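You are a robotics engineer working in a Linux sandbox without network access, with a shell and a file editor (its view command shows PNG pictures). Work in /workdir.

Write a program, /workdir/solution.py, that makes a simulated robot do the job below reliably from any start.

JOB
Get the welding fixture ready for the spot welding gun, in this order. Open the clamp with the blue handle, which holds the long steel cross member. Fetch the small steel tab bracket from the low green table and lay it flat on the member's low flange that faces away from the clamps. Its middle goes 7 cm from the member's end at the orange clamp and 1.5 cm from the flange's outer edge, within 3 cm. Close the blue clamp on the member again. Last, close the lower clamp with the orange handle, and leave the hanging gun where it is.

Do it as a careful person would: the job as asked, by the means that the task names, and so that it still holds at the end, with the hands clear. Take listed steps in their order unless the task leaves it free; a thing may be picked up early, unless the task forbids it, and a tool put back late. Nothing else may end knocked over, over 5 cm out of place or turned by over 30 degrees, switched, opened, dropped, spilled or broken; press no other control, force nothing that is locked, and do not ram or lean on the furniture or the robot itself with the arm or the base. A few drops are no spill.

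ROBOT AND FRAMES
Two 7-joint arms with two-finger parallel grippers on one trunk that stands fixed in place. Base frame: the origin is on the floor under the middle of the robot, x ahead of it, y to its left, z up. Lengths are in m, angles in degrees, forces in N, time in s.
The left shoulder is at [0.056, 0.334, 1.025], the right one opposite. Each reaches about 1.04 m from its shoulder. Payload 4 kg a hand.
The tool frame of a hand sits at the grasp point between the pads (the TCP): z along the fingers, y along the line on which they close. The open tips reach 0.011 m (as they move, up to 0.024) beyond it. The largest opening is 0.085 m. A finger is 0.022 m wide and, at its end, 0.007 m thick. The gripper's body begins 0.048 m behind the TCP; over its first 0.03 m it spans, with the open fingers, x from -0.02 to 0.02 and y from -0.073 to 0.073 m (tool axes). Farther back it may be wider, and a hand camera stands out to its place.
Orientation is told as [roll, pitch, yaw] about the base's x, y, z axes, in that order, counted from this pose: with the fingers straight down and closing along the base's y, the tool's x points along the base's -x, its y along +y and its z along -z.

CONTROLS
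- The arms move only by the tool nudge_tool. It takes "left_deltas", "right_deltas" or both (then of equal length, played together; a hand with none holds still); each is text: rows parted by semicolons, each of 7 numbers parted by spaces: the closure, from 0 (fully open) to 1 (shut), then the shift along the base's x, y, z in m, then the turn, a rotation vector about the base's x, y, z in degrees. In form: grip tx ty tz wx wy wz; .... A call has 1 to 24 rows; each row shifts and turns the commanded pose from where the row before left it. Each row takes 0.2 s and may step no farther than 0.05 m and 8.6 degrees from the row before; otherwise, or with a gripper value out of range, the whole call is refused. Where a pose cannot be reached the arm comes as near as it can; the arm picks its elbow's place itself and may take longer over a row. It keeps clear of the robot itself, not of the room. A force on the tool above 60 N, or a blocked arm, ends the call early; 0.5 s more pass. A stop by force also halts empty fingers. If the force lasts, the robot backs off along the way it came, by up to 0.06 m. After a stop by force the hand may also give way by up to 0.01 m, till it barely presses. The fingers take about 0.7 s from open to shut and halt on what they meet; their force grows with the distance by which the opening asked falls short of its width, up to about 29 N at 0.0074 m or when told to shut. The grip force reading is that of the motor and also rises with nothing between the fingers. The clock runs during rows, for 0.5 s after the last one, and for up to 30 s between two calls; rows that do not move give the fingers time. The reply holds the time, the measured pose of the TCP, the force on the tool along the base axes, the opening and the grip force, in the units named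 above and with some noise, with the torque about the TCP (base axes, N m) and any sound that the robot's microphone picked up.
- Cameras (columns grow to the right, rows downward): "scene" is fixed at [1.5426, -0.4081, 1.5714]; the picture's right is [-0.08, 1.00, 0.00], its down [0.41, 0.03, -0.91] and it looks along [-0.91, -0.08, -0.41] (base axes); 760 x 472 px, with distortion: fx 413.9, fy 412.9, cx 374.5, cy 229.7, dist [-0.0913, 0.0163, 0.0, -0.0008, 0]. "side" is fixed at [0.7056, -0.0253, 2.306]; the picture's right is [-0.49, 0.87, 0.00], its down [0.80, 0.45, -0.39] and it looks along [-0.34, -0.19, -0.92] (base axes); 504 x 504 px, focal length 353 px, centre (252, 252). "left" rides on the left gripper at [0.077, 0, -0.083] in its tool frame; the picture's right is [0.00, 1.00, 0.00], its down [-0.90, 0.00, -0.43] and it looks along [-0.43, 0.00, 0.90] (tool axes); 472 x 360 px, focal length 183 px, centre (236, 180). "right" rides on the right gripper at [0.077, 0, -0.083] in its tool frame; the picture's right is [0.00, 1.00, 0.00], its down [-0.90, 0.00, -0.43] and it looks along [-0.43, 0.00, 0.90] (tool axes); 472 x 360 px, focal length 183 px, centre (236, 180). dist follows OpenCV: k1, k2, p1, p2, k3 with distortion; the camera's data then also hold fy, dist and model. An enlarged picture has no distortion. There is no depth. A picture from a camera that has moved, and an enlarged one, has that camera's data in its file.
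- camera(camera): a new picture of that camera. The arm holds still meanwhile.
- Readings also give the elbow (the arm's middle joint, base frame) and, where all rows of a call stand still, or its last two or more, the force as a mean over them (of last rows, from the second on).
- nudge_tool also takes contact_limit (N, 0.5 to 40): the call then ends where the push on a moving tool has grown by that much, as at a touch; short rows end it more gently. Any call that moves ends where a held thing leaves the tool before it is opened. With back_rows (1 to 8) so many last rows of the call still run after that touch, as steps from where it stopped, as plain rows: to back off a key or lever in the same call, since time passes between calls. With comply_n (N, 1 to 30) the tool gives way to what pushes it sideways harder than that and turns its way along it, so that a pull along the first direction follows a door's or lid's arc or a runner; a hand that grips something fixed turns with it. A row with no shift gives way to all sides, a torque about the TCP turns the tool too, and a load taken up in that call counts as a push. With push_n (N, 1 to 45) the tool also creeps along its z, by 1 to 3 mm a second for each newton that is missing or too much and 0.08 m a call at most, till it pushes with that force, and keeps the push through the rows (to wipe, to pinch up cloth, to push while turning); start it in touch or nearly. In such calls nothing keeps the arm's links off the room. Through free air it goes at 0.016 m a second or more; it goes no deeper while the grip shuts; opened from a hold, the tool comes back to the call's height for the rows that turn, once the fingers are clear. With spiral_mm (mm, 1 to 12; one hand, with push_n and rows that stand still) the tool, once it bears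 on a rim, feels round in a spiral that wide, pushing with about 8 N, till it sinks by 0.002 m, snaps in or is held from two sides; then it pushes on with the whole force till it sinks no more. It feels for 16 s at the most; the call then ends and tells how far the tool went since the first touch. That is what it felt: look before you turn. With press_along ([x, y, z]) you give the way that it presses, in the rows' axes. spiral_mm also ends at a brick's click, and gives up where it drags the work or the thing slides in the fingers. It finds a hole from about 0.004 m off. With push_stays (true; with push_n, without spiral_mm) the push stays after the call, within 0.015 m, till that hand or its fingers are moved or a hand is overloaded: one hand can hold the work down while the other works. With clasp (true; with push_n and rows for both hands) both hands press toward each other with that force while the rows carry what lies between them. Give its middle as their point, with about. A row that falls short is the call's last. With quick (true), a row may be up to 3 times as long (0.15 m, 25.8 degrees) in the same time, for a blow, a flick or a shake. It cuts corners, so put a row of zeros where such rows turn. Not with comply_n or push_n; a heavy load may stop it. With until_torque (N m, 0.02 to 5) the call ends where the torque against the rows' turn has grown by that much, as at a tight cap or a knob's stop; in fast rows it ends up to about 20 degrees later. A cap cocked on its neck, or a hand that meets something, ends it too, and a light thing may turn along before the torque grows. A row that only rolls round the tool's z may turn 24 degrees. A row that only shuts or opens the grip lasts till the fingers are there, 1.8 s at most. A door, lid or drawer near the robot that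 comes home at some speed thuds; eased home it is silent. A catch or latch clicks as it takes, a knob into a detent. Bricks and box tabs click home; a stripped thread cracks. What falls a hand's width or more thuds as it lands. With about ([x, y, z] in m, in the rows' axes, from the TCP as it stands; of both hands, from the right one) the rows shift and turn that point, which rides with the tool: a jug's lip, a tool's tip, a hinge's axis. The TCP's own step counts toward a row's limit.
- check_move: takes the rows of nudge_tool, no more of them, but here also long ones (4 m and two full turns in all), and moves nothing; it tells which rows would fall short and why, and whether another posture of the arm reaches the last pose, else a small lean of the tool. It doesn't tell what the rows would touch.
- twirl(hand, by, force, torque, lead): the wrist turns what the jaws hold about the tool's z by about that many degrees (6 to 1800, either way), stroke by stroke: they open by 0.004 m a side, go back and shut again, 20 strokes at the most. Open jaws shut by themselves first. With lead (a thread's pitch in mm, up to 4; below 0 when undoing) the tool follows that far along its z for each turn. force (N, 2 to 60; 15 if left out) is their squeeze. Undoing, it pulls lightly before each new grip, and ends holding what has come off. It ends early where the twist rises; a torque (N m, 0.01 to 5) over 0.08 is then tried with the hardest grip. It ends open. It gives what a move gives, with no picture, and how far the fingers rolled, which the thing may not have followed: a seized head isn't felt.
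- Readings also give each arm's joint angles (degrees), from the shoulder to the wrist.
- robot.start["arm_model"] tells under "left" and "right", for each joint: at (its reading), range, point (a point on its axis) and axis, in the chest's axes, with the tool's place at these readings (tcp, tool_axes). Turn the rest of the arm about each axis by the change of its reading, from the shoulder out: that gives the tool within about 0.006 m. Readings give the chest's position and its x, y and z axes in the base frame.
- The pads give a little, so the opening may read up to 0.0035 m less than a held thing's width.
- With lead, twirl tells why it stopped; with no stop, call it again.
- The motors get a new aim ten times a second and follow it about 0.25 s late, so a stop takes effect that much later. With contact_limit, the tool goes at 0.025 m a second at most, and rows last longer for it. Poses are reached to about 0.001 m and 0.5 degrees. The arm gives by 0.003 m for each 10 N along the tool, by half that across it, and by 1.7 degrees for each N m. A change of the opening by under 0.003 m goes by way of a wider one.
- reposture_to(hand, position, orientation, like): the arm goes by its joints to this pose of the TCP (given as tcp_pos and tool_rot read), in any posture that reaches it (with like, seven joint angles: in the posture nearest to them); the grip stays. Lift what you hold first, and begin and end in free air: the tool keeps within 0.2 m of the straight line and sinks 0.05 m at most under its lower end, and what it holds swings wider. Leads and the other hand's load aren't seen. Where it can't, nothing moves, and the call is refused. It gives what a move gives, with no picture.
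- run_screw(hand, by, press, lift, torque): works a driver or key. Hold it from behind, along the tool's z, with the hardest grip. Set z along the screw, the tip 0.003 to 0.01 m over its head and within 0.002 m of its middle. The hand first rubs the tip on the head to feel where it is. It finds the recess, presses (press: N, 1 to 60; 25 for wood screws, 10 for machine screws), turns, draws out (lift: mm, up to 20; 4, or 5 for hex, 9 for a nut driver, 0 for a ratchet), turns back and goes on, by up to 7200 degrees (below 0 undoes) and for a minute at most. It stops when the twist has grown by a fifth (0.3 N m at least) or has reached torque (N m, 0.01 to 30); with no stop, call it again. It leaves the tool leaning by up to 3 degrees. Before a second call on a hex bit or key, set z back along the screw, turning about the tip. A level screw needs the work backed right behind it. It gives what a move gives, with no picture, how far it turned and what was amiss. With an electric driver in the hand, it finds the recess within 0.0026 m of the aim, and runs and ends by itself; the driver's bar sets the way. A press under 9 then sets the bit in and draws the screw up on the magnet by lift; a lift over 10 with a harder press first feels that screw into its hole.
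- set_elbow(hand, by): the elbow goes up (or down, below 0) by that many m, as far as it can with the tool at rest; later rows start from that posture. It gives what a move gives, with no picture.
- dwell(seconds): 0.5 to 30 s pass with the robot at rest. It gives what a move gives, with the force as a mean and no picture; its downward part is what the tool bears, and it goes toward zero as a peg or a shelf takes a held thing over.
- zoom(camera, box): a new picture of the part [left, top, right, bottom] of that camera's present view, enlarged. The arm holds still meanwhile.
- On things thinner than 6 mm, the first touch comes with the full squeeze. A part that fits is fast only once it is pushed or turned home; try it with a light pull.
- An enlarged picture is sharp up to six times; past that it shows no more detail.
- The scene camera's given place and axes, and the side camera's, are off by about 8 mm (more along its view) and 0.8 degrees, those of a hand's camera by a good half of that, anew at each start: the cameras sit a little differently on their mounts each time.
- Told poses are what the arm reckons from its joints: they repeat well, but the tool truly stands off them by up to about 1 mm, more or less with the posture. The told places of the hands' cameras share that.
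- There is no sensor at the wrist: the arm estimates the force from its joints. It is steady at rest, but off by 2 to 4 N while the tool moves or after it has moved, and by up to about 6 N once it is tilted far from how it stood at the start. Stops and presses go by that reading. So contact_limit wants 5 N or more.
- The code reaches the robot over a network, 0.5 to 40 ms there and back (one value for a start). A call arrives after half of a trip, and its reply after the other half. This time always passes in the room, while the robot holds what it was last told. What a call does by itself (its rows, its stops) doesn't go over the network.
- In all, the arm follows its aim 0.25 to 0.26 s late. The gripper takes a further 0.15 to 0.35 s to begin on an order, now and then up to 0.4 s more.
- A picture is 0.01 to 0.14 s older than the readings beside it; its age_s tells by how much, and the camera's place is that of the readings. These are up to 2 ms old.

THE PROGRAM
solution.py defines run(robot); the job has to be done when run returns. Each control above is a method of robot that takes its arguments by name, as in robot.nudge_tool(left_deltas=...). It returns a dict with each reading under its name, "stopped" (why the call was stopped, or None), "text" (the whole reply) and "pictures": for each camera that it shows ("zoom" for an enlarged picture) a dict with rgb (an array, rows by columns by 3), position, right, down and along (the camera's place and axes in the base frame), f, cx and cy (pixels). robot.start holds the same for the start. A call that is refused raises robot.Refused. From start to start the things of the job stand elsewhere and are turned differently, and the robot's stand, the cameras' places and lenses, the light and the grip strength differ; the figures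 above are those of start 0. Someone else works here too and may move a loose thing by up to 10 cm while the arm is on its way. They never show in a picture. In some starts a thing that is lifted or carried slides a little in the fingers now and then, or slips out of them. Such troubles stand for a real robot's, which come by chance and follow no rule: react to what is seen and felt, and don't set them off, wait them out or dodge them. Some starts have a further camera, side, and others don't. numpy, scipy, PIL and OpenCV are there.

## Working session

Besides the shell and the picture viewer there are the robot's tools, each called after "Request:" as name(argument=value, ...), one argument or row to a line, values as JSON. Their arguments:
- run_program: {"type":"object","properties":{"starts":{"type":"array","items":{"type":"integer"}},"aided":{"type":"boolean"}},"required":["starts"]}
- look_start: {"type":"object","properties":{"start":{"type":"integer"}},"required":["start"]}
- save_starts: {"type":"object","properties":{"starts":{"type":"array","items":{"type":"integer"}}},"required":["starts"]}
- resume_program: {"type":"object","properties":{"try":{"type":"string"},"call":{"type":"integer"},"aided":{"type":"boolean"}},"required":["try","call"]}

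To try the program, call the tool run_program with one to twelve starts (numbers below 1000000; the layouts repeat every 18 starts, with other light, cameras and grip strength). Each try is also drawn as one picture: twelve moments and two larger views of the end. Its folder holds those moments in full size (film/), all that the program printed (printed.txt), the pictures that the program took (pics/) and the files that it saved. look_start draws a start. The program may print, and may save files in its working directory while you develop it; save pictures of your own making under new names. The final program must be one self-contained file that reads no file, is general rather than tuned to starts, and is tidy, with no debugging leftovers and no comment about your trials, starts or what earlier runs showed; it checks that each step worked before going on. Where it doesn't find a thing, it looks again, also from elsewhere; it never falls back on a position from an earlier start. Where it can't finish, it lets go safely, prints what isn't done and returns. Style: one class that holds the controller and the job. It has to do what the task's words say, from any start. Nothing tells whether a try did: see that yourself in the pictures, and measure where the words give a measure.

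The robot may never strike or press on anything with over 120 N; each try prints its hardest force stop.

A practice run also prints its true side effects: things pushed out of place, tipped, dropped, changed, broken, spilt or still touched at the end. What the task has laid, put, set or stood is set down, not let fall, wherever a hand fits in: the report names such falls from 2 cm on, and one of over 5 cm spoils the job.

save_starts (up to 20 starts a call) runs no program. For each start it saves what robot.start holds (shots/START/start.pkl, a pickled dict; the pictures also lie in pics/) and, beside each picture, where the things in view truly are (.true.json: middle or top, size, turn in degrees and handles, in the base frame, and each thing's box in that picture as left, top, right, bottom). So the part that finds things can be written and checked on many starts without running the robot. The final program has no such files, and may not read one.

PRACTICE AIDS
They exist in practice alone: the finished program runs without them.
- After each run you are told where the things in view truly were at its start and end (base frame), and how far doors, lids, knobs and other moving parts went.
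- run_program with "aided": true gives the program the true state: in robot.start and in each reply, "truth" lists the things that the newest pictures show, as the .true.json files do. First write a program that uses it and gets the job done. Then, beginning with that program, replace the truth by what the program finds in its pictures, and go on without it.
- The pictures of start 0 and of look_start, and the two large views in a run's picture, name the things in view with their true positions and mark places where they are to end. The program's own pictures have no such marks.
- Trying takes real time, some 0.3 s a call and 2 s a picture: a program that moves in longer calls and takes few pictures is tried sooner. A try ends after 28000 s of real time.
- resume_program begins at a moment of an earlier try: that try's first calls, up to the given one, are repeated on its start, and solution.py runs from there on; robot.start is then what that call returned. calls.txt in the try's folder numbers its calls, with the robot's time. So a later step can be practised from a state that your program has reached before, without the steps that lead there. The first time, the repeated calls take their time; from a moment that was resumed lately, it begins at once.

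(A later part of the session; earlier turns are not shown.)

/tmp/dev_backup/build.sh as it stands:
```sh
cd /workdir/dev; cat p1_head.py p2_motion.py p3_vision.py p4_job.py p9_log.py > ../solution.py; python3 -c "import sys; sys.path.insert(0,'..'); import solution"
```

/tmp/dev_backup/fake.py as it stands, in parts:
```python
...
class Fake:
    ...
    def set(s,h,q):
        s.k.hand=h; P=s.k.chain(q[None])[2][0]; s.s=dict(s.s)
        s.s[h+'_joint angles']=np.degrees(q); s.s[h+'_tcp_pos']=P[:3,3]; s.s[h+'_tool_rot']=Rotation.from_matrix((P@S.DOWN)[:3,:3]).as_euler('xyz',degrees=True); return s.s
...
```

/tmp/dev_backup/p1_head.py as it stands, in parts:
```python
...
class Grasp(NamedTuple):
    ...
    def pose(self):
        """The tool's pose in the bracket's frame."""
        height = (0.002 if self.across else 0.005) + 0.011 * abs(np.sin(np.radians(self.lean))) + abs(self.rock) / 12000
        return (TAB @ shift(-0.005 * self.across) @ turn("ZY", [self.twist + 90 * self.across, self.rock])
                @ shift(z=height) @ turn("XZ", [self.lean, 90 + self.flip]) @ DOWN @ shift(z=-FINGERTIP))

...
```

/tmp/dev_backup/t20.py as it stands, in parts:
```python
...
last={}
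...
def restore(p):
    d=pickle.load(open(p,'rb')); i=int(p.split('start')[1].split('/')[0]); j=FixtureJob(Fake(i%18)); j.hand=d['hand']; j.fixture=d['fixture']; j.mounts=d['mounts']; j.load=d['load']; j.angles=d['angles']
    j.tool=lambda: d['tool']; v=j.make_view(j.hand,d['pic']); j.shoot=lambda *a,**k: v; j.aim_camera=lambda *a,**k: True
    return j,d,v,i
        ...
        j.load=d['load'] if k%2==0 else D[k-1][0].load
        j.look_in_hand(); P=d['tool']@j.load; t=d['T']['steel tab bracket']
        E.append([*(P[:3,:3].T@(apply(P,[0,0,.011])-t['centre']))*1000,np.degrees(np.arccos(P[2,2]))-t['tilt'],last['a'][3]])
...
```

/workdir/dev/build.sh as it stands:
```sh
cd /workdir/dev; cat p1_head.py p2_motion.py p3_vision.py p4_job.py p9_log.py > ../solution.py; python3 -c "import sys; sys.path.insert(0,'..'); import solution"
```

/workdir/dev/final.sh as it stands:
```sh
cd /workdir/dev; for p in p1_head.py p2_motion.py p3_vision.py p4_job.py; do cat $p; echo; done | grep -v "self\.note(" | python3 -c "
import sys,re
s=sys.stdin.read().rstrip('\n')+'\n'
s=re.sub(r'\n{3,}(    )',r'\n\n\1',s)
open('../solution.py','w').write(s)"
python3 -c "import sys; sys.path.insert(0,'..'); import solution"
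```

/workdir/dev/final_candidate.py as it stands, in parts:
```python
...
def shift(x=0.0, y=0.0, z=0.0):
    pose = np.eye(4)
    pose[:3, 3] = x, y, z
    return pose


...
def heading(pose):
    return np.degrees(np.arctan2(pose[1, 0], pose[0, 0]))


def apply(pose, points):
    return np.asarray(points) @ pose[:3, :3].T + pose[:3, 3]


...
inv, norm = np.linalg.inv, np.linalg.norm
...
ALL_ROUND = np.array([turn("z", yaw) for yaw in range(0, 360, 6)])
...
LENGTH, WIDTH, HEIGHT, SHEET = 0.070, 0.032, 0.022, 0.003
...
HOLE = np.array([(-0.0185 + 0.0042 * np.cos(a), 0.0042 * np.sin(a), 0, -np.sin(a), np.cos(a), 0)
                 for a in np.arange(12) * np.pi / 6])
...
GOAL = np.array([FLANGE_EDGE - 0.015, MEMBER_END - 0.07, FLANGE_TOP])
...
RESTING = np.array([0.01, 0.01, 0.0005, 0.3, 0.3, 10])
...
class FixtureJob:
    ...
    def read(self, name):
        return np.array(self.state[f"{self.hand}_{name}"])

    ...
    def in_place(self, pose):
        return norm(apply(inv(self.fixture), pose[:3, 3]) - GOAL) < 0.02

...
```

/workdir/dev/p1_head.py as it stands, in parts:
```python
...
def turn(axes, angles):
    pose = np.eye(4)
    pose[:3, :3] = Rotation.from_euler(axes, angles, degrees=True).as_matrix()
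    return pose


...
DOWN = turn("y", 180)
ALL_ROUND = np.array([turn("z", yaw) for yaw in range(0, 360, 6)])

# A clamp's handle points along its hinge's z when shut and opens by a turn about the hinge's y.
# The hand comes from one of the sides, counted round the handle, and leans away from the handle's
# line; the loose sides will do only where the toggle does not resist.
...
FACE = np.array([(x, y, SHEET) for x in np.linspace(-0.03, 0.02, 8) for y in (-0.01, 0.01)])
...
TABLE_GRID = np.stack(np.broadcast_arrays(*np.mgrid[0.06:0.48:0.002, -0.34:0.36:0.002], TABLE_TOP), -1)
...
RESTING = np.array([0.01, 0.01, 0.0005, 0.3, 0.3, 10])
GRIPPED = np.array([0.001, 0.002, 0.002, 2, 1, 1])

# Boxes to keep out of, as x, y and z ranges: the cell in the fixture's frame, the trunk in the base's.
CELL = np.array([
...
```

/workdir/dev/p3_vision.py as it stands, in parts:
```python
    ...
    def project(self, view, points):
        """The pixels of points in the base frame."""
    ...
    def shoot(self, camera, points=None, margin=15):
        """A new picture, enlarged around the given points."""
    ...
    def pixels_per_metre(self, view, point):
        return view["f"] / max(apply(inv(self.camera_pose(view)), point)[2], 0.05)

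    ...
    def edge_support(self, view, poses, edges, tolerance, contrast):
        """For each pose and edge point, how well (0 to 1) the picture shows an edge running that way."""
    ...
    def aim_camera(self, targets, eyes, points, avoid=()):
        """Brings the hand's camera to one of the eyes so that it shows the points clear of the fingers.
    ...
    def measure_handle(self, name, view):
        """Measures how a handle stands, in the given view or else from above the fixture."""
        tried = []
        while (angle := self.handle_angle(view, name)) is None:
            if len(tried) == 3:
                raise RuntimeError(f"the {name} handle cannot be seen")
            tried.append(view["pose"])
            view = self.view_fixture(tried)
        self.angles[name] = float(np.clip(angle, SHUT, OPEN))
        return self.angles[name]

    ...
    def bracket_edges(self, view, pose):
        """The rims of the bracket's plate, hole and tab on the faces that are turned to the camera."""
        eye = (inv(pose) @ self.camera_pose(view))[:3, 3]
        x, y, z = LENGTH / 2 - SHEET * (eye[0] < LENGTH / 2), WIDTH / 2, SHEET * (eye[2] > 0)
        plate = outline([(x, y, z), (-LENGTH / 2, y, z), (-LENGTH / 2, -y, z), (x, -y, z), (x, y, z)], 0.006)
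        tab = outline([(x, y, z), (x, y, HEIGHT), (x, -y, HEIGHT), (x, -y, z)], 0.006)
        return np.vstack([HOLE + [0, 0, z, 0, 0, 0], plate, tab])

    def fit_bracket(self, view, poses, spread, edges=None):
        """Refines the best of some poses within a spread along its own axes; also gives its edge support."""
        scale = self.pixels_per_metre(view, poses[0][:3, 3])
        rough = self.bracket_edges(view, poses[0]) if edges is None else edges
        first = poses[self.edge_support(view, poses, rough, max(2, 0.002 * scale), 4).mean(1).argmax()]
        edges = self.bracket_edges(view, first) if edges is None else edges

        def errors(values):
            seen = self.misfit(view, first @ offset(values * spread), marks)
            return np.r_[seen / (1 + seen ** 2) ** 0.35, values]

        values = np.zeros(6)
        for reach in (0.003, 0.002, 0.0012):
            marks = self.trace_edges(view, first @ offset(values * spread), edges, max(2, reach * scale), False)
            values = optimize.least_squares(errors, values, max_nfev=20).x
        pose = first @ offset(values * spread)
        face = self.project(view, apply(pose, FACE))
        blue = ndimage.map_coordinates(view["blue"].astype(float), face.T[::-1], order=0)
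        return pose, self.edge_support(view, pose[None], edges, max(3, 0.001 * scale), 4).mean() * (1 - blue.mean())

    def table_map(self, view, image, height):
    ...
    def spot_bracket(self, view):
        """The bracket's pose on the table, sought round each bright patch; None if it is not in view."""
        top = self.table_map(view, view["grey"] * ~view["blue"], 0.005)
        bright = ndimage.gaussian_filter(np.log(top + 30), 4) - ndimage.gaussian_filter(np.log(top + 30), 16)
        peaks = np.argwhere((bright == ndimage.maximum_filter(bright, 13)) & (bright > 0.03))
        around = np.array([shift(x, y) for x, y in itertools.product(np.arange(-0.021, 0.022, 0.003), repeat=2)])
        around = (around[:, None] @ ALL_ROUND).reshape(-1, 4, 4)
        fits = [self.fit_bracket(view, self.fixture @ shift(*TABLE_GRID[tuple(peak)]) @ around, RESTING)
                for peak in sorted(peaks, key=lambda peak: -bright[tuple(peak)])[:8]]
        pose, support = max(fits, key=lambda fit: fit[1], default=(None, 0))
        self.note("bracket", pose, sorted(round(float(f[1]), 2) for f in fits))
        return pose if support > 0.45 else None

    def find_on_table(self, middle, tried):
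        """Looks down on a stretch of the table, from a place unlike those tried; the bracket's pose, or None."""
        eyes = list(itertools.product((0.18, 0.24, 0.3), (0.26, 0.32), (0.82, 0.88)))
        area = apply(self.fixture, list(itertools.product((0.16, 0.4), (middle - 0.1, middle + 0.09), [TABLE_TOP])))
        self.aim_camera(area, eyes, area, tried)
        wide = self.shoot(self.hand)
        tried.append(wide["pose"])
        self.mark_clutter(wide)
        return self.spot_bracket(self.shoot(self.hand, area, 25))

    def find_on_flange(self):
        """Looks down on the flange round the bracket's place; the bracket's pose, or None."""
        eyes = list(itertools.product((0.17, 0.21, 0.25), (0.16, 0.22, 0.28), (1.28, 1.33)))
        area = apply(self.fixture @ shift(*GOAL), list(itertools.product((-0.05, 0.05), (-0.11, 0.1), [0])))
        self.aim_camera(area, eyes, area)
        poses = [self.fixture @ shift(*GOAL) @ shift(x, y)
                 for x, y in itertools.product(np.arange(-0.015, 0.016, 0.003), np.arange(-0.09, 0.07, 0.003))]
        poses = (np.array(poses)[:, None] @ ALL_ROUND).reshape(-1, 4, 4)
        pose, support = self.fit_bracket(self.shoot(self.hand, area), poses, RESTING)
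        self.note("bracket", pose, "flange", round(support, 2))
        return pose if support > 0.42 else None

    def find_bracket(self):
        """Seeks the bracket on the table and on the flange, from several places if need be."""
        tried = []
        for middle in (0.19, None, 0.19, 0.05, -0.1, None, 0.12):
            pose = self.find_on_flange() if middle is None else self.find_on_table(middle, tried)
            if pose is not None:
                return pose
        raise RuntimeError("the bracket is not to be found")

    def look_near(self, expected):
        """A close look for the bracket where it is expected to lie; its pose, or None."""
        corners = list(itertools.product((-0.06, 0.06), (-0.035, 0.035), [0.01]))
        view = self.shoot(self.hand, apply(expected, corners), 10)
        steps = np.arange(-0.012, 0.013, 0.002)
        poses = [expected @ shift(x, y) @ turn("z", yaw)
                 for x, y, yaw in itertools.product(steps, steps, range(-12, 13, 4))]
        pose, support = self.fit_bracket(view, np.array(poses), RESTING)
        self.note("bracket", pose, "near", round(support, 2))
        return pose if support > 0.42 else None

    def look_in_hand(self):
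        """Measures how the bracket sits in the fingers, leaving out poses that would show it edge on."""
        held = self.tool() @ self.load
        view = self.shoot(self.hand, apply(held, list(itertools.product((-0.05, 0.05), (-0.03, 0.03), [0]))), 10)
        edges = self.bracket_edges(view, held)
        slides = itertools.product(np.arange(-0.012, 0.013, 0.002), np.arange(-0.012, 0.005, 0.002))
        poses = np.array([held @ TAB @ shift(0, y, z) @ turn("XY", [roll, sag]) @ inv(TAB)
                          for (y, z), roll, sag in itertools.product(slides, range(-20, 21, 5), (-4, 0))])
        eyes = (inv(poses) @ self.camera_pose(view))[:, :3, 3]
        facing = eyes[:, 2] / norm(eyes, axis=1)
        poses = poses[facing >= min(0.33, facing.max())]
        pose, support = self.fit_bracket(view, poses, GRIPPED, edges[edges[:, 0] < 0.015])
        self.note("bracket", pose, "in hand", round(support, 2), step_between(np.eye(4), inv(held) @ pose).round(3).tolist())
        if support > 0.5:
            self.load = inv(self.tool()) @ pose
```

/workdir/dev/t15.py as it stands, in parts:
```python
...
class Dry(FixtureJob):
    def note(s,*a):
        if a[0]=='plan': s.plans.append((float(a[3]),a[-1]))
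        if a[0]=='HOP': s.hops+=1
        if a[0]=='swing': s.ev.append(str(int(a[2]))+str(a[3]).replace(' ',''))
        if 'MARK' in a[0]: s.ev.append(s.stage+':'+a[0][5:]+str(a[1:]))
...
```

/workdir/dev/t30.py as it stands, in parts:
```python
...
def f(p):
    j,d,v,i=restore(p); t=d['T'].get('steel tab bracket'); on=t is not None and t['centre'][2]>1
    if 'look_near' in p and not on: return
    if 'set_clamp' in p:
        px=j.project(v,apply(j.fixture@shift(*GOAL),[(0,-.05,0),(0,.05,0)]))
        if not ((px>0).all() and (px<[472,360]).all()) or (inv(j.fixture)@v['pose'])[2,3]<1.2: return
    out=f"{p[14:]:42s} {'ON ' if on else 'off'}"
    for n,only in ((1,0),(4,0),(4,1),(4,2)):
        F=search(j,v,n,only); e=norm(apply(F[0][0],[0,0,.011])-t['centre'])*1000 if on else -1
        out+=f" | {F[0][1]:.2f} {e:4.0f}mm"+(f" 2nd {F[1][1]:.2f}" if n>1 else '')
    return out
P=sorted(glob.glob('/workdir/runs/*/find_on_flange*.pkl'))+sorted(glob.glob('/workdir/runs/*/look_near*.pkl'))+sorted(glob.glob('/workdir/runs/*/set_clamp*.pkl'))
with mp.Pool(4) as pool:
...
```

```bash
cd /workdir/dev && grep -h flange ../runs/028*/log.txt | cut -c1-110; cat > t31.py <<'E'
from t20 import *
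import multiprocessing as mp, json
def cross(e): return e[abs(e[:,1])<WIDTH/2-1e-4]
def parts(j,v,p):
    e=j.bracket_edges(v,p); sc=j.pixels_per_metre(v,p[:3,3]); s=j.edge_support(v,p[None],e,max(3,.001*sc),4)[0]
    hole=np.arange(len(e))<12; tab=e[:,0]>.031; side=abs(e[:,1])>WIDTH/2-1e-4
    return np.array([s[hole].mean(),s[tab&~side].mean(),s[tab].mean(),s[~hole&~tab].mean()])
def search(j,v):
    spots=np.array([j.fixture @ shift(*GOAL) @ shift(x, y) for x, y in itertools.product(np.arange(-0.015, 0.016, 0.003), np.arange(-0.09, 0.07, 0.003))])
    fits=[]
    for turns in np.split(np.roll(ALL_ROUND,7,0),4):
        poses=(spots[:,None]@turns).reshape(-1,4,4)
        mid=j.fixture@shift(*GOAL)@turns[len(turns)//2]
        fits.append(j.fit_bracket(v,poses,RESTING,cross(j.bracket_edges(v,mid))))
    return sorted(fits,key=lambda f:-f[1])
def f(p):
    j,d,v,i=restore(p); t=d['T'].get('steel tab bracket'); on=t is not None and t['centre'][2]>1
    if 'look_near' in p and not on: return
    F=search(j,v)
    return f"{p[14:]:36s} {'ON ' if on else 'off'} {F[0][1]:.2f} {parts(j,v,F[0][0]).round(2)} 2nd {F[1][1]:.2f} {parts(j,v,F[1][0]).round(2)}"
P=sorted(glob.glob('/workdir/runs/*/find_on_flange*.pkl'))+sorted(glob.glob('/workdir/runs/*/look_near*.pkl'))
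with mp.Pool(2) as pool:
    for o in pool.imap(f,P):
        if o: print(o,flush=True)
E
time python3 t31.py
```

```text
11 bracket (array([0.187, 0.164, 1.079]), -89.9, 0.0) flange 0.41 ERR [-25.9 -71.9 486.8] 90.0 0 AT [0.213 0.2
13 bracket (array([0.187, 0.164, 1.079]), -89.7, 0.0) flange 0.43 ERR [-26.2 -71.5 486.8] 90.0 0 AT [0.213 0.2
12 bracket (array([0.184, 0.166, 1.079]), -45.0, 0.0) flange 0.37 ERR [ -93.4 -142.6  487.6] 135.0 0 AT [0.351
14 bracket (array([0.186, 0.05 , 1.079]), -44.7, 0.0) flange 0.38 ERR [ -10.2 -224.5  487.6] 135.0 0 AT [0.351
11 bracket (array([0.186, 0.041, 1.079]), -0.3, 0.0) flange 0.35 ERR [170.2 -42.  488.3] -180.0 0 AT [0.226 0.
13 bracket (array([0.187, 0.166, 1.079]), -0.4, 0.0) flange 0.38 ERR [ 45.2 -40.2 488.4] -180.0 0 AT [0.226 0.
15 bracket (array([0.186, 0.079, 1.079]), -90.4, 0.0) flange 0.32 ERR [ -25.6 -141.4  487.2] 90.0 0 AT [0.211 
18 bracket (array([0.201, 0.186, 1.079]), -179.6, 0.0) flange 0.29 ERR [ -9.9 -34.5 487.1] 90.0 0 AT [0.211 0.
024_start39/find_on_flange_069.pkl   ON  0.57 [0.63 0.66 0.64 0.59] 2nd 0.37 [0.65 0.14 0.12 0.24]
024_start49/find_on_flange_067.pkl   ON  0.55 [0.64 0.63 0.62 0.54] 2nd 0.43 [0.23 0.77 0.64 0.23]
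024_start50/find_on_flange_067.pkl   ON  0.58 [0.66 0.68 0.67 0.49] 2nd 0.46 [0.65 0.04 0.05 0.27]
024_start51/find_on_flange_066.pkl   ON  0.55 [0.6  0.66 0.64 0.59] 2nd 0.46 [0.61 0.1  0.1  0.29]
024_start52/find_on_flange_069.pkl   ON  0.57 [0.64 0.66 0.68 0.56] 2nd 0.42 [0.29 0.75 0.72 0.17]
024_start54/find_on_flange_068.pkl   ON  0.53 [0.59 0.6  0.58 0.59] 2nd 0.33 [0.59 0.15 0.17 0.11]
024_start55/find_on_flange_068.pkl   ON  0.63 [0.69 0.73 0.67 0.59] 2nd 0.42 [0.23 0.58 0.48 0.23]
024_start56/find_on_flange_065.pkl   ON  0.74 [0.64 0.8  0.76 0.77] 2nd 0.43 [0.23 0.58 0.46 0.23]
024_start56/find_on_flange_091.pkl   ON  0.76 [0.66 0.82 0.76 0.79] 2nd 0.47 [0.23 0.64 0.53 0.24]
024_start57/find_on_flange_067.pkl   ON  0.62 [0.67 0.72 0.65 0.6 ] 2nd 0.47 [0.67 0.09 0.09 0.26]
024_start58/find_on_flange_082.pkl   ON  0.58 [0.66 0.69 0.64 0.58] 2nd 0.41 [0.18 0.84 0.84 0.07]
024_start63/find_on_flange_072.pkl   ON  0.60 [0.69 0.7  0.66 0.57] 2nd 0.40 [0.16 0.86 0.86 0.09]
024_start71/find_on_flange_085.pkl   ON  0.48 [0.52 0.57 0.46 0.52] 2nd 0.43 [0.19 0.65 0.63 0.22]
025_start59/find_on_flange_114.pkl   ON  0.54 [0.64 0.57 0.57 0.54] 2nd 0.47 [0.21 0.78 0.69 0.28]
025_start61/find_on_flange_082.pkl   ON  0.56 [0.66 0.68 0.59 0.53] 2nd 0.37 [0.65 0.14 0.1  0.07]
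027_start59/find_on_flange_077.pkl   ON  0.57 [0.65 0.63 0.59 0.54] 2nd 0.35 [0.64 0.12 0.12 0.11]
028_start72/find_on_flange_011.pkl   off 0.40 [0.18 0.78 0.79 0.15] 2nd 0.38 [0.31 0.55 0.42 0.2 ]
028_start72/find_on_flange_013.pkl   off 0.47 [0.3  0.83 0.82 0.23] 2nd 0.35 [0.42 0.22 0.24 0.26]
028_start75/find_on_flange_012.pkl   off 0.31 [0.19 0.83 0.82 0.27] 2nd 0.23 [0.14 0.47 0.34 0.19]
028_start75/find_on_flange_014.pkl   off 0.41 [0.17 0.83 0.83 0.14] 2nd 0.38 [0.24 0.57 0.43 0.19]
028_start81/find_on_flange_011.pkl   off 0.34 [0.26 0.49 0.33 0.22] 2nd 0.34 [0.27 0.77 0.76 0.12]
028_start81/find_on_flange_013.pkl   off 0.40 [0.31 0.81 0.81 0.11] 2nd 0.33 [0.09 0.42 0.37 0.25]
028_start89/find_on_flange_015.pkl   off 0.41 [0.18 0.79 0.71 0.18] 2nd 0.33 [0.15 0.33 0.22 0.21]
028_start89/find_on_flange_018.pkl   off 0.44 [0.19 0.7  0.63 0.21] 2nd 0.35 [0.17 0.71 0.69 0.13]
024_start39/look_near_042.pkl        ON  0.57 [0.57 0.78 0.62 0.51] 2nd 0.52 [0.57 0.32 0.23 0.28]
024_start49/look_near_040.pkl        ON  0.54 [0.57 0.71 0.67 0.42] 2nd 0.36 [0.58 0.16 0.16 0.15]
024_start50/look_near_040.pkl        ON  0.54 [0.61 0.67 0.59 0.36] 2nd 0.33 [0.6  0.13 0.1  0.09]
024_start51/look_near_040.pkl        ON  0.53 [0.59 0.68 0.62 0.41] 2nd 0.35 [0.6  0.15 0.14 0.26]
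024_start52/look_near_041.pkl        ON  0.54 [0.6  0.67 0.66 0.68] 2nd 0.51 [0.59 0.28 0.2  0.26]
024_start54/look_near_041.pkl        ON  0.57 [0.58 0.77 0.66 0.55] 2nd 0.50 [0.58 0.26 0.2  0.27]
024_start55/look_near_040.pkl        ON  0.60 [0.63 0.72 0.66 0.58] 2nd 0.42 [0.11 0.63 0.48 0.21]
024_start56/look_near_057.pkl        ON  0.49 [0.62 0.45 0.46 0.52] 2nd 0.42 [0.08 0.63 0.45 0.19]
024_start57/look_near_040.pkl        ON  0.61 [0.6  0.78 0.8  0.75] 2nd 0.45 [0.57 0.11 0.12 0.3 ]
024_start58/look_near_054.pkl        ON  0.59 [0.59 0.74 0.58 0.46] 2nd 0.35 [0.61 0.07 0.06 0.1 ]
024_start63/look_near_043.pkl        ON  0.60 [0.6  0.82 0.69 0.41] 2nd 0.32 [0.6  0.1  0.09 0.06]
024_start71/look_near_045.pkl        ON  0.56 [0.59 0.7  0.57 0.45] 2nd 0.43 [0.2  0.76 0.54 0.15]
025_start59/look_near_068.pkl        ON  0.59 [0.48 0.74 0.66 0.62] 2nd 0.34 [0.21 0.63 0.43 0.15]
025_start59/look_near_071.pkl        ON  0.62 [0.54 0.68 0.57 0.62] 2nd 0.32 [0.58 0.09 0.11 0.1 ]
025_start59/look_near_084.pkl        ON  0.55 [0.55 0.7  0.61 0.5 ] 2nd 0.44 [0.55 0.11 0.09 0.25]
025_start61/look_near_038.pkl        ON  0.63 [0.54 0.74 0.64 0.56] 2nd 0.29 [0.25 0.38 0.3  0.09]
025_start61/look_near_041.pkl        ON  0.61 [0.51 0.7  0.6  0.56] 2nd 0.37 [0.22 0.07 0.06 0.07]
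025_start61/look_near_054.pkl        ON  0.57 [0.57 0.74 0.65 0.58] 2nd 0.32 [0.18 0.52 0.36 0.15]
real	0m25.114s
user	0m44.296s
sys	0m4.002s
```

```bash
cd /workdir/dev && cat > t32.py <<'E'
from t20 import *
import multiprocessing as mp
def f(p):
    j,d,v,i=restore(p); t=d['T'].get('steel tab bracket'); kind=p.split('/')[-1][:-8]; extra=''
    if kind=='find_on_flange': j.find_on_flange(); P,s=last['a'][1],last['a'][3]
    elif kind=='look_near': j.look_near(d['expected']); P,s=last['a'][1],last['a'][3]; kind+='_hi' if P[2,3]>1 else '_lo'
    elif kind=='look_in_hand': j.look_in_hand(); P,s=last['a'][1],last['a'][3]
    else:
        if v['f']<190 and len(glob.glob(p[:-7]+'%03d.pkl'%(int(p[-7:-4])+1))): return
        j.spot_bracket(v); P,S_=last['a'][1],last['a'][2]; s=S_[-1] if S_ else 0; extra=S_
    if P is None or t is None: return
    e=norm(apply(P,[0,0,.011])-t['centre'])*1000
    return kind+(' HIT' if e<12 else ' MISS'),float(s),round(e),p[14:],extra
P=[p for k in ('find_on_flange','look_near','look_in_hand','find_on_table') for p in sorted(glob.glob(f'/workdir/runs/02[4-9]*/{k}*.pkl'))]
with mp.Pool(2) as pool: R=[r for r in pool.map(f,P) if r]
for k in sorted({r[0] for r in R}):
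    X=sorted([r for r in R if r[0]==k],key=lambda r:r[1]); print(k,len(X),[r[1] for r in X],'err',sorted(r[2] for r in X)[-4:])
    if 'table' in k: print('   ',[r[4][-4:] for r in X])
E
python3 t32.py; python3 - <<'E'
s=open('/workdir/dev/p3_vision.py').read()
def rep(x,y):
    global s
    assert s.count(x)==1,x
    s=s.replace(x,y)
rep('''    def fit_bracket(''','''    def bracket_support(self, view, poses, edges, tolerance):
        """For each pose, how well the picture shows hole, plate and tab; the weakest counts most."""
        parts = np.where(np.arange(len(edges)) < len(HOLE), 0, 1 + (edges[:, 0] > LENGTH / 2 - 1.5 * SHEET))
        support = self.edge_support(view, poses, edges, tolerance, 4) + 1e-3
        return 1 / np.mean([1 / support[:, parts == part].mean(1) for part in set(parts)], 0)

    def fit_bracket(''')
rep("poses[self.edge_support(view, poses, rough, max(2, 0.002 * scale), 4).mean(1).argmax()]","poses[self.bracket_support(view, poses, rough, max(2, 0.002 * scale)).argmax()]")
rep("self.edge_support(view, pose[None], edges, max(3, 0.001 * scale), 4).mean() * (1","self.bracket_support(view, pose[None], edges, max(3, 0.001 * scale))[0] * (1")
open('/workdir/dev/p3_vision.py','w').write(s)
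E
sh build.sh; echo NEW; python3 t32.py
```

```text
find_on_flange HIT 15 [0.56, 0.57, 0.57, 0.57, 0.57, 0.58, 0.6, 0.6, 0.62, 0.62, 0.63, 0.63, 0.64, 0.68, 0.75] err [3, 3, 4, 5]
find_on_flange MISS 9 [0.29, 0.32, 0.35, 0.37, 0.38, 0.38, 0.41, 0.43, 0.43] err [508, 517, 519, 537]
find_on_table HIT 16 [0.61, 0.64, 0.64, 0.65, 0.66, 0.66, 0.66, 0.67, 0.67, 0.67, 0.68, 0.68, 0.71, 0.71, 0.72, 0.72] err [3, 3, 3, 5]
    [[0.28, 0.29, 0.31, 0.61], [0.19, 0.21, 0.34, 0.64], [0.34, 0.36, 0.64, 0.64], [0.24, 0.24, 0.33, 0.65], [0.24, 0.26, 0.28, 0.66], [0.26, 0.27, 0.31, 0.66], [0.36, 0.36, 0.37, 0.66], [0.29, 0.31, 0.44, 0.67], [0.35, 0.36, 0.4, 0.67], [0.29, 0.34, 0.36, 0.67], [0.25, 0.31, 0.33, 0.68], [0.27, 0.27, 0.3, 0.68], [0.27, 0.29, 0.32, 0.71], [0.21, 0.22, 0.27, 0.71], [0.29, 0.3, 0.33, 0.72], [0.23, 0.28, 0.3, 0.72]]
find_on_table MISS 1 [0.4] err [503]
    [[0.3, 0.34, 0.35, 0.4]]
look_in_hand HIT 28 [0.57, 0.58, 0.59, 0.63, 0.64, 0.64, 0.65, 0.67, 0.68, 0.68, 0.69, 0.69, 0.72, 0.72, 0.72, 0.73, 0.73, 0.74, 0.74, 0.76, 0.76, 0.76, 0.77, 0.8, 0.81, 0.81, 0.81, 0.82] err [5, 6, 6, 7]
look_near_hi HIT 18 [0.49, 0.49, 0.51, 0.53, 0.54, 0.55, 0.56, 0.57, 0.58, 0.58, 0.59, 0.59, 0.59, 0.61, 0.61, 0.63, 0.68, 0.73] err [4, 4, 4, 5]
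look_near_lo HIT 16 [0.63, 0.63, 0.64, 0.64, 0.64, 0.64, 0.65, 0.67, 0.67, 0.69, 0.7, 0.71, 0.71, 0.71, 0.72, 0.72] err [3, 3, 3, 4]
NEW
find_on_flange HIT 15 [0.56, 0.57, 0.58, 0.58, 0.59, 0.6, 0.6, 0.61, 0.63, 0.63, 0.64, 0.64, 0.66, 0.67, 0.73] err [3, 3, 4, 5]
find_on_flange MISS 9 [0.21, 0.23, 0.23, 0.24, 0.25, 0.28, 0.29, 0.32, 0.42] err [491, 501, 510, 512]
find_on_table HIT 16 [0.59, 0.59, 0.6, 0.61, 0.62, 0.62, 0.63, 0.63, 0.63, 0.63, 0.64, 0.66, 0.68, 0.69, 0.69, 0.7] err [3, 3, 3, 5]
    [[0.18, 0.22, 0.27, 0.59], [0.26, 0.29, 0.33, 0.59], [0.15, 0.16, 0.23, 0.6], [0.34, 0.35, 0.61, 0.61], [0.19, 0.28, 0.3, 0.62], [0.24, 0.28, 0.32, 0.62], [0.28, 0.29, 0.37, 0.63], [0.23, 0.3, 0.35, 0.63], [0.22, 0.22, 0.26, 0.63], [0.26, 0.26, 0.31, 0.63], [0.29, 0.3, 0.39, 0.64], [0.2, 0.25, 0.27, 0.66], [0.15, 0.21, 0.24, 0.68], [0.18, 0.22, 0.28, 0.69], [0.19, 0.2, 0.25, 0.69], [0.2, 0.22, 0.25, 0.7]]
find_on_table MISS 1 [0.48] err [502]
    [[0.22, 0.26, 0.3, 0.48]]
look_in_hand HIT 28 [0.52, 0.52, 0.54, 0.58, 0.58, 0.62, 0.62, 0.62, 0.66, 0.66, 0.67, 0.67, 0.7, 0.7, 0.72, 0.72, 0.72, 0.73, 0.73, 0.75, 0.75, 0.76, 0.76, 0.8, 0.81, 0.81, 0.81, 0.82] err [5, 5, 6, 6]
look_near_hi HIT 18 [0.47, 0.5, 0.53, 0.54, 0.55, 0.56, 0.57, 0.57, 0.58, 0.59, 0.59, 0.59, 0.59, 0.6, 0.61, 0.64, 0.66, 0.7] err [4, 4, 4, 5]
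look_near_lo HIT 16 [0.6, 0.6, 0.61, 0.62, 0.62, 0.62, 0.62, 0.63, 0.65, 0.65, 0.66, 0.67, 0.68, 0.69, 0.69, 0.7] err [3, 3, 3, 4]
```

```bash
cd /workdir/dev && ls ../runs/024_start56/find_on_table*; cat > t33.py <<'E'
from t20 import *
ims=[]
for p in ('/workdir/runs/027_start59/find_on_flange_077.pkl',sorted(glob.glob('/workdir/runs/024_start56/find_on_table*'))[-1]):
    j,d,v,i=restore(p); j.find_on_flange() if 'flange' in p else j.spot_bracket(v); P=last['a'][1]; print(apply(inv(j.fixture),P[:3,3]),heading(P),last['a'][2:])
    im=cv2.resize(((v['rgb'][:,:,::-1]/255)**.7*255).astype(np.uint8),None,fx=1.5,fy=1.5)
    for u in j.project(v,apply(P,j.bracket_edges(v,P)[:,:3])): cv2.circle(im,tuple(int(x) for x in u*1.5+.5),1,(0,0,255),-1)
    ims.append(im)
cv2.imwrite('/tmp/o.png',np.hstack(ims))
E
python3 t33.py
```

```text
../runs/024_start56/find_on_table_026.pkl
../runs/024_start56/find_on_table_039.pkl
../runs/024_start56/find_on_table_061.pkl
[0.19032692 0.09545523 1.06805072] -93.69841147454616 ('flange', np.float64(0.42))
[0.26384999 0.0339792  0.57998448] 31.893464263313856 ([0.0, 0.15, 0.2, 0.2, 0.22, 0.26, 0.3, 0.48],)
```

View /tmp/o.png

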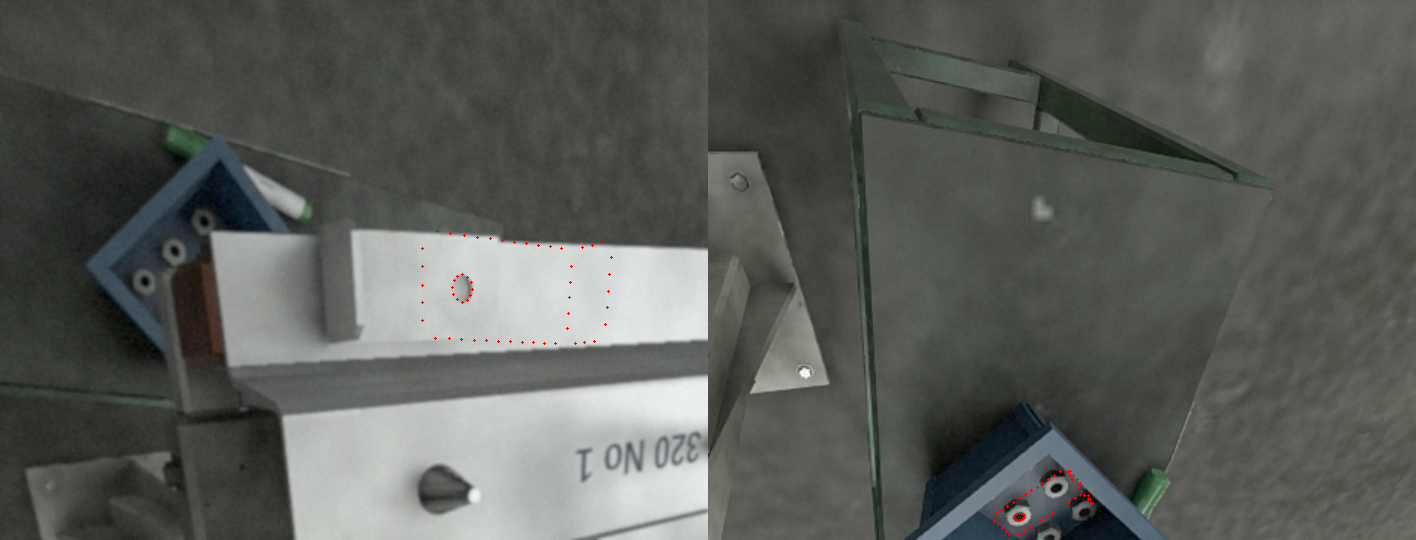

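```bash
cd /workdir/dev && python3 - <<'E'
s=open('/workdir/dev/p3_vision.py').read()
def rep(x,y):
    global s
    assert s.count(x)==1,x
    s=s.replace(x,y)
rep('''        """For each pose, how well the picture shows hole, plate and tab; the weakest counts most."""
        parts = np.where(np.arange(len(edges)) < len(HOLE), 0, 1 + (edges[:, 0] > LENGTH / 2 - 1.5 * SHEET))
''','''        """For each pose, how well the picture shows the hole, the tab and the outline; the weakest counts most."""
        across_tab = (edges[:, 0] > 0) & (abs(edges[:, 4]) > 0.5)
        parts = np.where(np.arange(len(edges)) < len(HOLE), 0, 1 + across_tab)
''')
open('/workdir/dev/p3_vision.py','w').write(s)
E
sh build.sh; sed -i "s/    return kind+(' HIT'/    fc=j.project(v,apply(P,FACE)).T[::-1]; g=ndimage.map_coordinates(v['grey'],fc,order=1); bl=ndimage.map_coordinates(v['blue'].astype(float),fc,order=0)\n    return kind+(' HIT'/; s/p\[14:\],extra/p[14:],extra,round(float(g.std()\/g.mean()),2),round(float(bl.mean()),2)/; s/    if 'table' in k: print.*/    print('    cv',[r[5] for r in X],'blue',max(r[6] for r in X))\n    if 'table' in k: print('    2nd',[r[4][-2] for r in X])/" t32.py; python3 t32.py
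```

```text
find_on_flange HIT 16 [0.43, 0.58, 0.59, 0.59, 0.6, 0.6, 0.61, 0.61, 0.62, 0.63, 0.64, 0.65, 0.66, 0.67, 0.69, 0.74] err [3, 4, 4, 5]
    cv [0.1, 0.07, 0.08, 0.08, 0.07, 0.07, 0.07, 0.05, 0.08, 0.07, 0.05, 0.06, 0.05, 0.06, 0.12, 0.13] blue 0.0
find_on_flange MISS 8 [0.25, 0.28, 0.28, 0.29, 0.3, 0.32, 0.32, 0.33] err [493, 501, 510, 512]
    cv [0.96, 0.56, 0.59, 0.59, 0.62, 0.64, 0.6, 0.52] blue 0.25
find_on_table HIT 16 [0.61, 0.63, 0.64, 0.64, 0.65, 0.65, 0.65, 0.65, 0.65, 0.65, 0.66, 0.68, 0.68, 0.7, 0.71, 0.71] err [3, 3, 3, 5]
    cv [0.06, 0.07, 0.09, 0.11, 0.08, 0.05, 0.06, 0.06, 0.07, 0.07, 0.07, 0.12, 0.04, 0.09, 0.1, 0.07] blue 0.0
    2nd [0.29, 0.38, 0.36, 0.32, 0.28, 0.2, 0.51, 0.29, 0.65, 0.34, 0.3, 0.29, 0.24, 0.27, 0.28, 0.25]
find_on_table MISS 1 [0.48] err [502]
    cv [0.32] blue 0.06
    2nd [0.32]
look_in_hand HIT 28 [0.52, 0.52, 0.54, 0.58, 0.58, 0.62, 0.62, 0.62, 0.66, 0.66, 0.67, 0.67, 0.7, 0.7, 0.72, 0.72, 0.72, 0.73, 0.73, 0.75, 0.75, 0.76, 0.76, 0.8, 0.81, 0.81, 0.81, 0.82] err [5, 5, 6, 6]
    cv [0.09, 0.35, 0.29, 0.22, 0.31, 0.28, 0.33, 0.28, 0.3, 0.3, 0.31, 0.28, 0.22, 0.21, 0.25, 0.21, 0.19, 0.22, 0.23, 0.22, 0.23, 0.23, 0.32, 0.28, 0.3, 0.29, 0.28, 0.32] blue 0.0
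look_near_hi HIT 18 [0.48, 0.53, 0.55, 0.57, 0.57, 0.58, 0.59, 0.59, 0.6, 0.61, 0.61, 0.61, 0.62, 0.62, 0.63, 0.66, 0.67, 0.7] err [4, 4, 4, 5]
    cv [0.07, 0.09, 0.08, 0.1, 0.3, 0.2, 0.2, 0.13, 0.13, 0.19, 0.12, 0.13, 0.22, 0.29, 0.22, 0.2, 0.06, 0.04] blue 0.0
look_near_lo HIT 16 [0.63, 0.65, 0.65, 0.65, 0.65, 0.66, 0.66, 0.67, 0.67, 0.68, 0.7, 0.7, 0.7, 0.71, 0.71, 0.73] err [3, 3, 3, 4]
    cv [0.13, 0.07, 0.13, 0.07, 0.07, 0.27, 0.11, 0.19, 0.15, 0.1, 0.06, 0.08, 0.16, 0.14, 0.06, 0.13] blue 0.0
```

```bash
cd /workdir/dev && python3 - <<'E'
s=open('/workdir/dev/p3_vision.py').read()
def rep(x,y):
    global s
    assert s.count(x)==1,x
    s=s.replace(x,y)
rep('''        face = self.project(view, apply(pose, FACE))
        blue = ndimage.map_coordinates(view["blue"].astype(float), face.T[::-1], order=0)
        return pose, self.bracket_support(view, pose[None], edges, max(3, 0.001 * scale))[0] * (1 - blue.mean())
''','''        return pose, self.bracket_support(view, pose[None], edges, max(3, 0.001 * scale))[0]

    def search_bracket(self, view, places, xs, ys):
        """The bracket's pose, turned any way, on a grid round one of some places; None if it is not there.

        Its plate has to look plain, and not blue like the parts bin.
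        """
        around = np.concatenate([shift(x, y) @ ALL_ROUND for x, y in itertools.product(xs, ys)])
        fits = [(SEEN, None)]
        for place in places:
            pose, _ = self.fit_bracket(view, self.fixture @ shift(*place) @ around, RESTING)
            pose, support = self.fit_bracket(view, pose @ NEARBY, RESTING)
            pixels = self.project(view, apply(pose, FACE)).T[::-1]
            grey, blue = (ndimage.map_coordinates(view[name] * 1.0, pixels, order=1) for name in ("grey", "blue"))
            fits.append((support * (1 - blue.mean()) * (1 - grey.std() / (grey.mean() + 1)), pose))
        self.note("bracket", max(fits[1:], key=lambda fit: fit[0], default=fits[0])[1], "search", sorted(round(float(f[0]), 2) for f in fits[1:]))
        return max(fits, key=lambda fit: fit[0])[1]
''')
a=s.index('        around = np.array([shift(x, y) for x, y in itertools.product(np.arange(-0.021'); b=s.index('    def find_on_table')
s=s[:a]+'''        places = [TABLE_GRID[tuple(peak)] for peak in sorted(peaks, key=lambda peak: -bright[tuple(peak)])[:8]]
        steps = np.arange(-0.021, 0.022, 0.003)
        return self.search_bracket(view, places, steps, steps)

'''+s[b:]
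a=s.index('        poses = [self.fixture @ shift(*GOAL) @ shift(x, y)'); b=s.index('    def find_bracket')
s=s[:a]+'''        across, along = np.arange(-0.015, 0.016, 0.003), np.arange(-0.09, 0.07, 0.003)
        return self.search_bracket(self.shoot(self.hand, area), [GOAL], across, along)

'''+s[b:]
a=s.index('        steps = np.arange(-0.012, 0.013, 0.002)\n        poses = [expected'); b=s.index('        self.note("bracket", pose, "near"')
s=s[:a]+'''        pose, support = self.fit_bracket(view, expected @ NEARBY, RESTING)
'''+s[b:]
rep("return pose if support > 0.42 else None","return pose if support > SEEN else None")
rep("if support > 0.5:","if support > SEEN:")
open('/workdir/dev/p3_vision.py','w').write(s)
s=open('/workdir/dev/p1_head.py').read()
rep('''for yaw in range(0, 360, 6)])
''','''for yaw in range(0, 360, 6)])
NEARBY = np.array([shift(x / 1000, y / 1000) @ turn("z", yaw)
                   for x, y, yaw in itertools.product(range(-12, 13, 2), range(-12, 13, 2), range(-12, 13, 4))])
''')
rep('''GRIPPED = np.array([0.001, 0.002, 0.002, 2, 1, 1])
''','''GRIPPED = np.array([0.001, 0.002, 0.002, 2, 1, 1])
SEEN = 0.42        # edge support from which the bracket counts as seen
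''')
open('/workdir/dev/p1_head.py','w').write(s)
E
sh build.sh; sed -i "s/j.find_on_flange(); P,s=last\['a'\]\[1\],last\['a'\]\[3\]/j.find_on_flange(); P,s=last['a'][1],last['a'][3][-1]/; s/P,S_=last\['a'\]\[1\],last\['a'\]\[2\]/P,S_=last['a'][1],last['a'][3]/; /print('    cv'/d" t32.py; time python3 t32.py
```

```text
find_on_flange HIT 16 [0.49, 0.54, 0.54, 0.55, 0.56, 0.56, 0.56, 0.57, 0.58, 0.59, 0.61, 0.61, 0.62, 0.62, 0.63, 0.65] err [3, 4, 4, 5]
find_on_flange MISS 8 [0.02, 0.03, 0.05, 0.07, 0.09, 0.13, 0.13, 0.19] err [494, 504, 509, 510]
find_on_table HIT 16 [0.58, 0.58, 0.58, 0.59, 0.6, 0.6, 0.6, 0.61, 0.61, 0.61, 0.61, 0.62, 0.64, 0.64, 0.66, 0.66] err [3, 3, 3, 5]
    2nd [0.22, 0.17, 0.18, 0.27, 0.21, 0.21, 0.6, 0.15, 0.39, 0.18, 0.27, 0.22, 0.2, 0.17, 0.19, 0.15]
find_on_table MISS 1 [0.3] err [502]
    2nd [0.21]
look_in_hand HIT 28 [0.52, 0.52, 0.54, 0.58, 0.58, 0.62, 0.62, 0.62, 0.66, 0.66, 0.67, 0.67, 0.7, 0.7, 0.72, 0.72, 0.72, 0.73, 0.73, 0.75, 0.75, 0.76, 0.76, 0.8, 0.81, 0.81, 0.81, 0.82] err [5, 5, 6, 6]
look_near_hi HIT 18 [0.48, 0.53, 0.55, 0.57, 0.57, 0.58, 0.59, 0.59, 0.6, 0.61, 0.61, 0.61, 0.62, 0.62, 0.63, 0.66, 0.67, 0.7] err [4, 4, 4, 5]
look_near_lo HIT 16 [0.63, 0.65, 0.65, 0.65, 0.65, 0.66, 0.66, 0.67, 0.67, 0.68, 0.7, 0.7, 0.7, 0.71, 0.71, 0.73] err [3, 3, 3, 4]
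real	1m13.785s
user	1m49.884s
sys	0m7.232s
```

```bash
cd /workdir/dev && python3 - <<'E'
s=open('/workdir/dev/p3_vision.py').read()
def rep(x,y):
    global s
    assert s.count(x)==1,x
    s=s.replace(x,y)
rep('''    def find_on_flange(self):
        """Looks down on the flange round the bracket's place; the bracket's pose, or None."""
''','''    def find_on_flange(self, tried):
        """Looks down on the flange, from a place unlike those tried; the bracket's pose, or None."""
''')
rep('''        self.aim_camera(area, eyes, area)
        across, along = np.arange(-0.015, 0.016, 0.003), np.arange(-0.09, 0.07, 0.003)
        return self.search_bracket(self.shoot(self.hand, area), [GOAL], across, along)
''','''        self.aim_camera(area, eyes, area, tried)
        view = self.shoot(self.hand, area)
        tried.append(view["pose"])
        return self.search_bracket(view, [GOAL], np.arange(-0.015, 0.016, 0.003), np.arange(-0.09, 0.07, 0.003))
''')
rep("self.find_on_flange() if","self.find_on_flange(tried) if")
open('/workdir/dev/p3_vision.py','w').write(s)
s=open('/workdir/dev/p4_job.py').read()
rep('''        pose = self.find_on_flange()
        if pose is None or not self.in_place(pose):
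''','''        tried = []
        looks = (self.find_on_flange(tried) for _ in range(3))
        if not any(pose is not None and self.in_place(pose) for pose in looks):
''')
open('/workdir/dev/p4_job.py','w').write(s)
E
sed -i 's/j.find_on_flange()/j.find_on_flange([])/' t32.py
sh final.sh; awk 'length>120{print FILENAME": "FNR": "length}' ../solution.py; grep -n -i "note\|truth\|debug\|open(\|pickle" ../solution.py; sed -n '/---- Finding the bracket/,/---- Working the clamps/p' ../solution.py; cp ../solution.py final_candidate.py; md5sum ../solution.py
```

```text
    # ---- Finding the bracket ----

    def bracket_edges(self, view, pose):
        """The rims of the bracket's plate, hole and tab on the faces that are turned to the camera."""
        eye = (inv(pose) @ self.camera_pose(view))[:3, 3]
        x, y, z = LENGTH / 2 - SHEET * (eye[0] < LENGTH / 2), WIDTH / 2, SHEET * (eye[2] > 0)
        plate = outline([(x, y, z), (-LENGTH / 2, y, z), (-LENGTH / 2, -y, z), (x, -y, z), (x, y, z)], 0.006)
        tab = outline([(x, y, z), (x, y, HEIGHT), (x, -y, HEIGHT), (x, -y, z)], 0.006)
        return np.vstack([HOLE + [0, 0, z, 0, 0, 0], plate, tab])

    def bracket_support(self, view, poses, edges, tolerance):
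        """For each pose, how well the picture shows the hole, the tab and the outline; the weakest counts most."""
        across_tab = (edges[:, 0] > 0) & (abs(edges[:, 4]) > 0.5)
        parts = np.where(np.arange(len(edges)) < len(HOLE), 0, 1 + across_tab)
        support = self.edge_support(view, poses, edges, tolerance, 4) + 1e-3
        return 1 / np.mean([1 / support[:, parts == part].mean(1) for part in set(parts)], 0)

    def fit_bracket(self, view, poses, spread, edges=None):
        """Refines the best of some poses within a spread along its own axes; also gives its edge support."""
        scale = self.pixels_per_metre(view, poses[0][:3, 3])
        rough = self.bracket_edges(view, poses[0]) if edges is None else edges
        first = poses[self.bracket_support(view, poses, rough, max(2, 0.002 * scale)).argmax()]
        edges = self.bracket_edges(view, first) if edges is None else edges

        def errors(values):
            seen = self.misfit(view, first @ offset(values * spread), marks)
            return np.r_[seen / (1 + seen ** 2) ** 0.35, values]

        values = np.zeros(6)
        for reach in (0.003, 0.002, 0.0012):
            marks = self.trace_edges(view, first @ offset(values * spread), edges, max(2, reach * scale), False)
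            values = optimize.least_squares(errors, values, max_nfev=20).x
        pose = first @ offset(values * spread)
        return pose, self.bracket_support(view, pose[None], edges, max(3, 0.001 * scale))[0]

    def search_bracket(self, view, places, xs, ys):
        """The bracket's pose, turned any way, on a grid round one of some places; None if it is not there.

        Its plate has to look plain, and not blue like the parts bin.
        """
        around = np.concatenate([shift(x, y) @ ALL_ROUND for x, y in itertools.product(xs, ys)])
        fits = [(SEEN, None)]
        for place in places:
            pose, _ = self.fit_bracket(view, self.fixture @ shift(*place) @ around, RESTING)
            pose, support = self.fit_bracket(view, pose @ NEARBY, RESTING)
            pixels = self.project(view, apply(pose, FACE)).T[::-1]
            grey, blue = (ndimage.map_coordinates(view[name] * 1.0, pixels, order=1) for name in ("grey", "blue"))
            fits.append((support * (1 - blue.mean()) * (1 - grey.std() / (grey.mean() + 1)), pose))
        return max(fits, key=lambda fit: fit[0])[1]

    def table_map(self, view, image, height):
        """An image redrawn as seen from straight above, for things at one height over the table."""
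        pixels = self.project(view, apply(self.fixture, TABLE_GRID + [0, 0, height])).astype(np.float32)
        return cv2.remap(image.astype(np.float32), pixels, None, cv2.INTER_LINEAR)

    def mark_clutter(self, view):
        """Takes the blue parts bin on the table as an obstacle."""
        rim = self.table_map(view, view["blue"], 0.06) > 0.5
        foot = self.table_map(view, view["blue"], 0.01) > 0.5
        foot = ndimage.binary_dilation(ndimage.binary_fill_holes(foot), iterations=8)
        places = TABLE_GRID[::6, ::6][ndimage.binary_opening(rim & foot, iterations=2)[::6, ::6]]
        places = apply(self.fixture, places[::len(places) // 80 + 1] + [0, 0, 0.055])
        self.clutter = np.c_[places, np.full(len(places), 0.008)]

    def spot_bracket(self, view):
        """The bracket's pose on the table, sought round each bright patch; None if it is not in view."""
        top = self.table_map(view, view["grey"] * ~view["blue"], 0.005)
        bright = ndimage.gaussian_filter(np.log(top + 30), 4) - ndimage.gaussian_filter(np.log(top + 30), 16)
        peaks = np.argwhere((bright == ndimage.maximum_filter(bright, 13)) & (bright > 0.03))
        places = [TABLE_GRID[tuple(peak)] for peak in sorted(peaks, key=lambda peak: -bright[tuple(peak)])[:8]]
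        steps = np.arange(-0.021, 0.022, 0.003)
        return self.search_bracket(view, places, steps, steps)

    def find_on_table(self, middle, tried):
        """Looks down on a stretch of the table, from a place unlike those tried; the bracket's pose, or None."""
        eyes = list(itertools.product((0.18, 0.24, 0.3), (0.26, 0.32), (0.82, 0.88)))
        area = apply(self.fixture, list(itertools.product((0.16, 0.4), (middle - 0.1, middle + 0.09), [TABLE_TOP])))
        self.aim_camera(area, eyes, area, tried)
        wide = self.shoot(self.hand)
        tried.append(wide["pose"])
        self.mark_clutter(wide)
        return self.spot_bracket(self.shoot(self.hand, area, 25))

    def find_on_flange(self, tried):
        """Looks down on the flange, from a place unlike those tried; the bracket's pose, or None."""
        eyes = list(itertools.product((0.17, 0.21, 0.25), (0.16, 0.22, 0.28), (1.28, 1.33)))
        area = apply(self.fixture @ shift(*GOAL), list(itertools.product((-0.05, 0.05), (-0.11, 0.1), [0])))
        self.aim_camera(area, eyes, area, tried)
        view = self.shoot(self.hand, area)
        tried.append(view["pose"])
        return self.search_bracket(view, [GOAL], np.arange(-0.015, 0.016, 0.003), np.arange(-0.09, 0.07, 0.003))

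    def find_bracket(self):
        """Seeks the bracket on the table and on the flange, from several places if need be."""
        tried = []
        for middle in (0.19, None, 0.19, 0.05, -0.1, None, 0.12):
            pose = self.find_on_flange(tried) if middle is None else self.find_on_table(middle, tried)
            if pose is not None:
                return pose
        raise RuntimeError("the bracket is not to be found")

    def look_near(self, expected):
        """A close look for the bracket where it is expected to lie; its pose, or None."""
        corners = list(itertools.product((-0.06, 0.06), (-0.035, 0.035), [0.01]))
        view = self.shoot(self.hand, apply(expected, corners), 10)
        pose, support = self.fit_bracket(view, expected @ NEARBY, RESTING)
        return pose if support > SEEN else None

    def look_in_hand(self):
        """Measures how the bracket sits in the fingers, leaving out poses that would show it edge on."""
        held = self.tool() @ self.load
        view = self.shoot(self.hand, apply(held, list(itertools.product((-0.05, 0.05), (-0.03, 0.03), [0]))), 10)
        edges = self.bracket_edges(view, held)
        slides = itertools.product(np.arange(-0.012, 0.013, 0.002), np.arange(-0.012, 0.005, 0.002))
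        poses = np.array([held @ TAB @ shift(0, y, z) @ turn("XY", [roll, sag]) @ inv(TAB)
                          for (y, z), roll, sag in itertools.product(slides, range(-20, 21, 5), (-4, 0))])
        eyes = (inv(poses) @ self.camera_pose(view))[:, :3, 3]
        facing = eyes[:, 2] / norm(eyes, axis=1)
        poses = poses[facing >= min(0.33, facing.max())]
        pose, support = self.fit_bracket(view, poses, GRIPPED, edges[edges[:, 0] < 0.015])
        if support > SEEN:
            self.load = inv(self.tool()) @ pose

    # ---- Working the clamps ----
7ab7c320a923901d1106155d07d41823  ../solution.py
```

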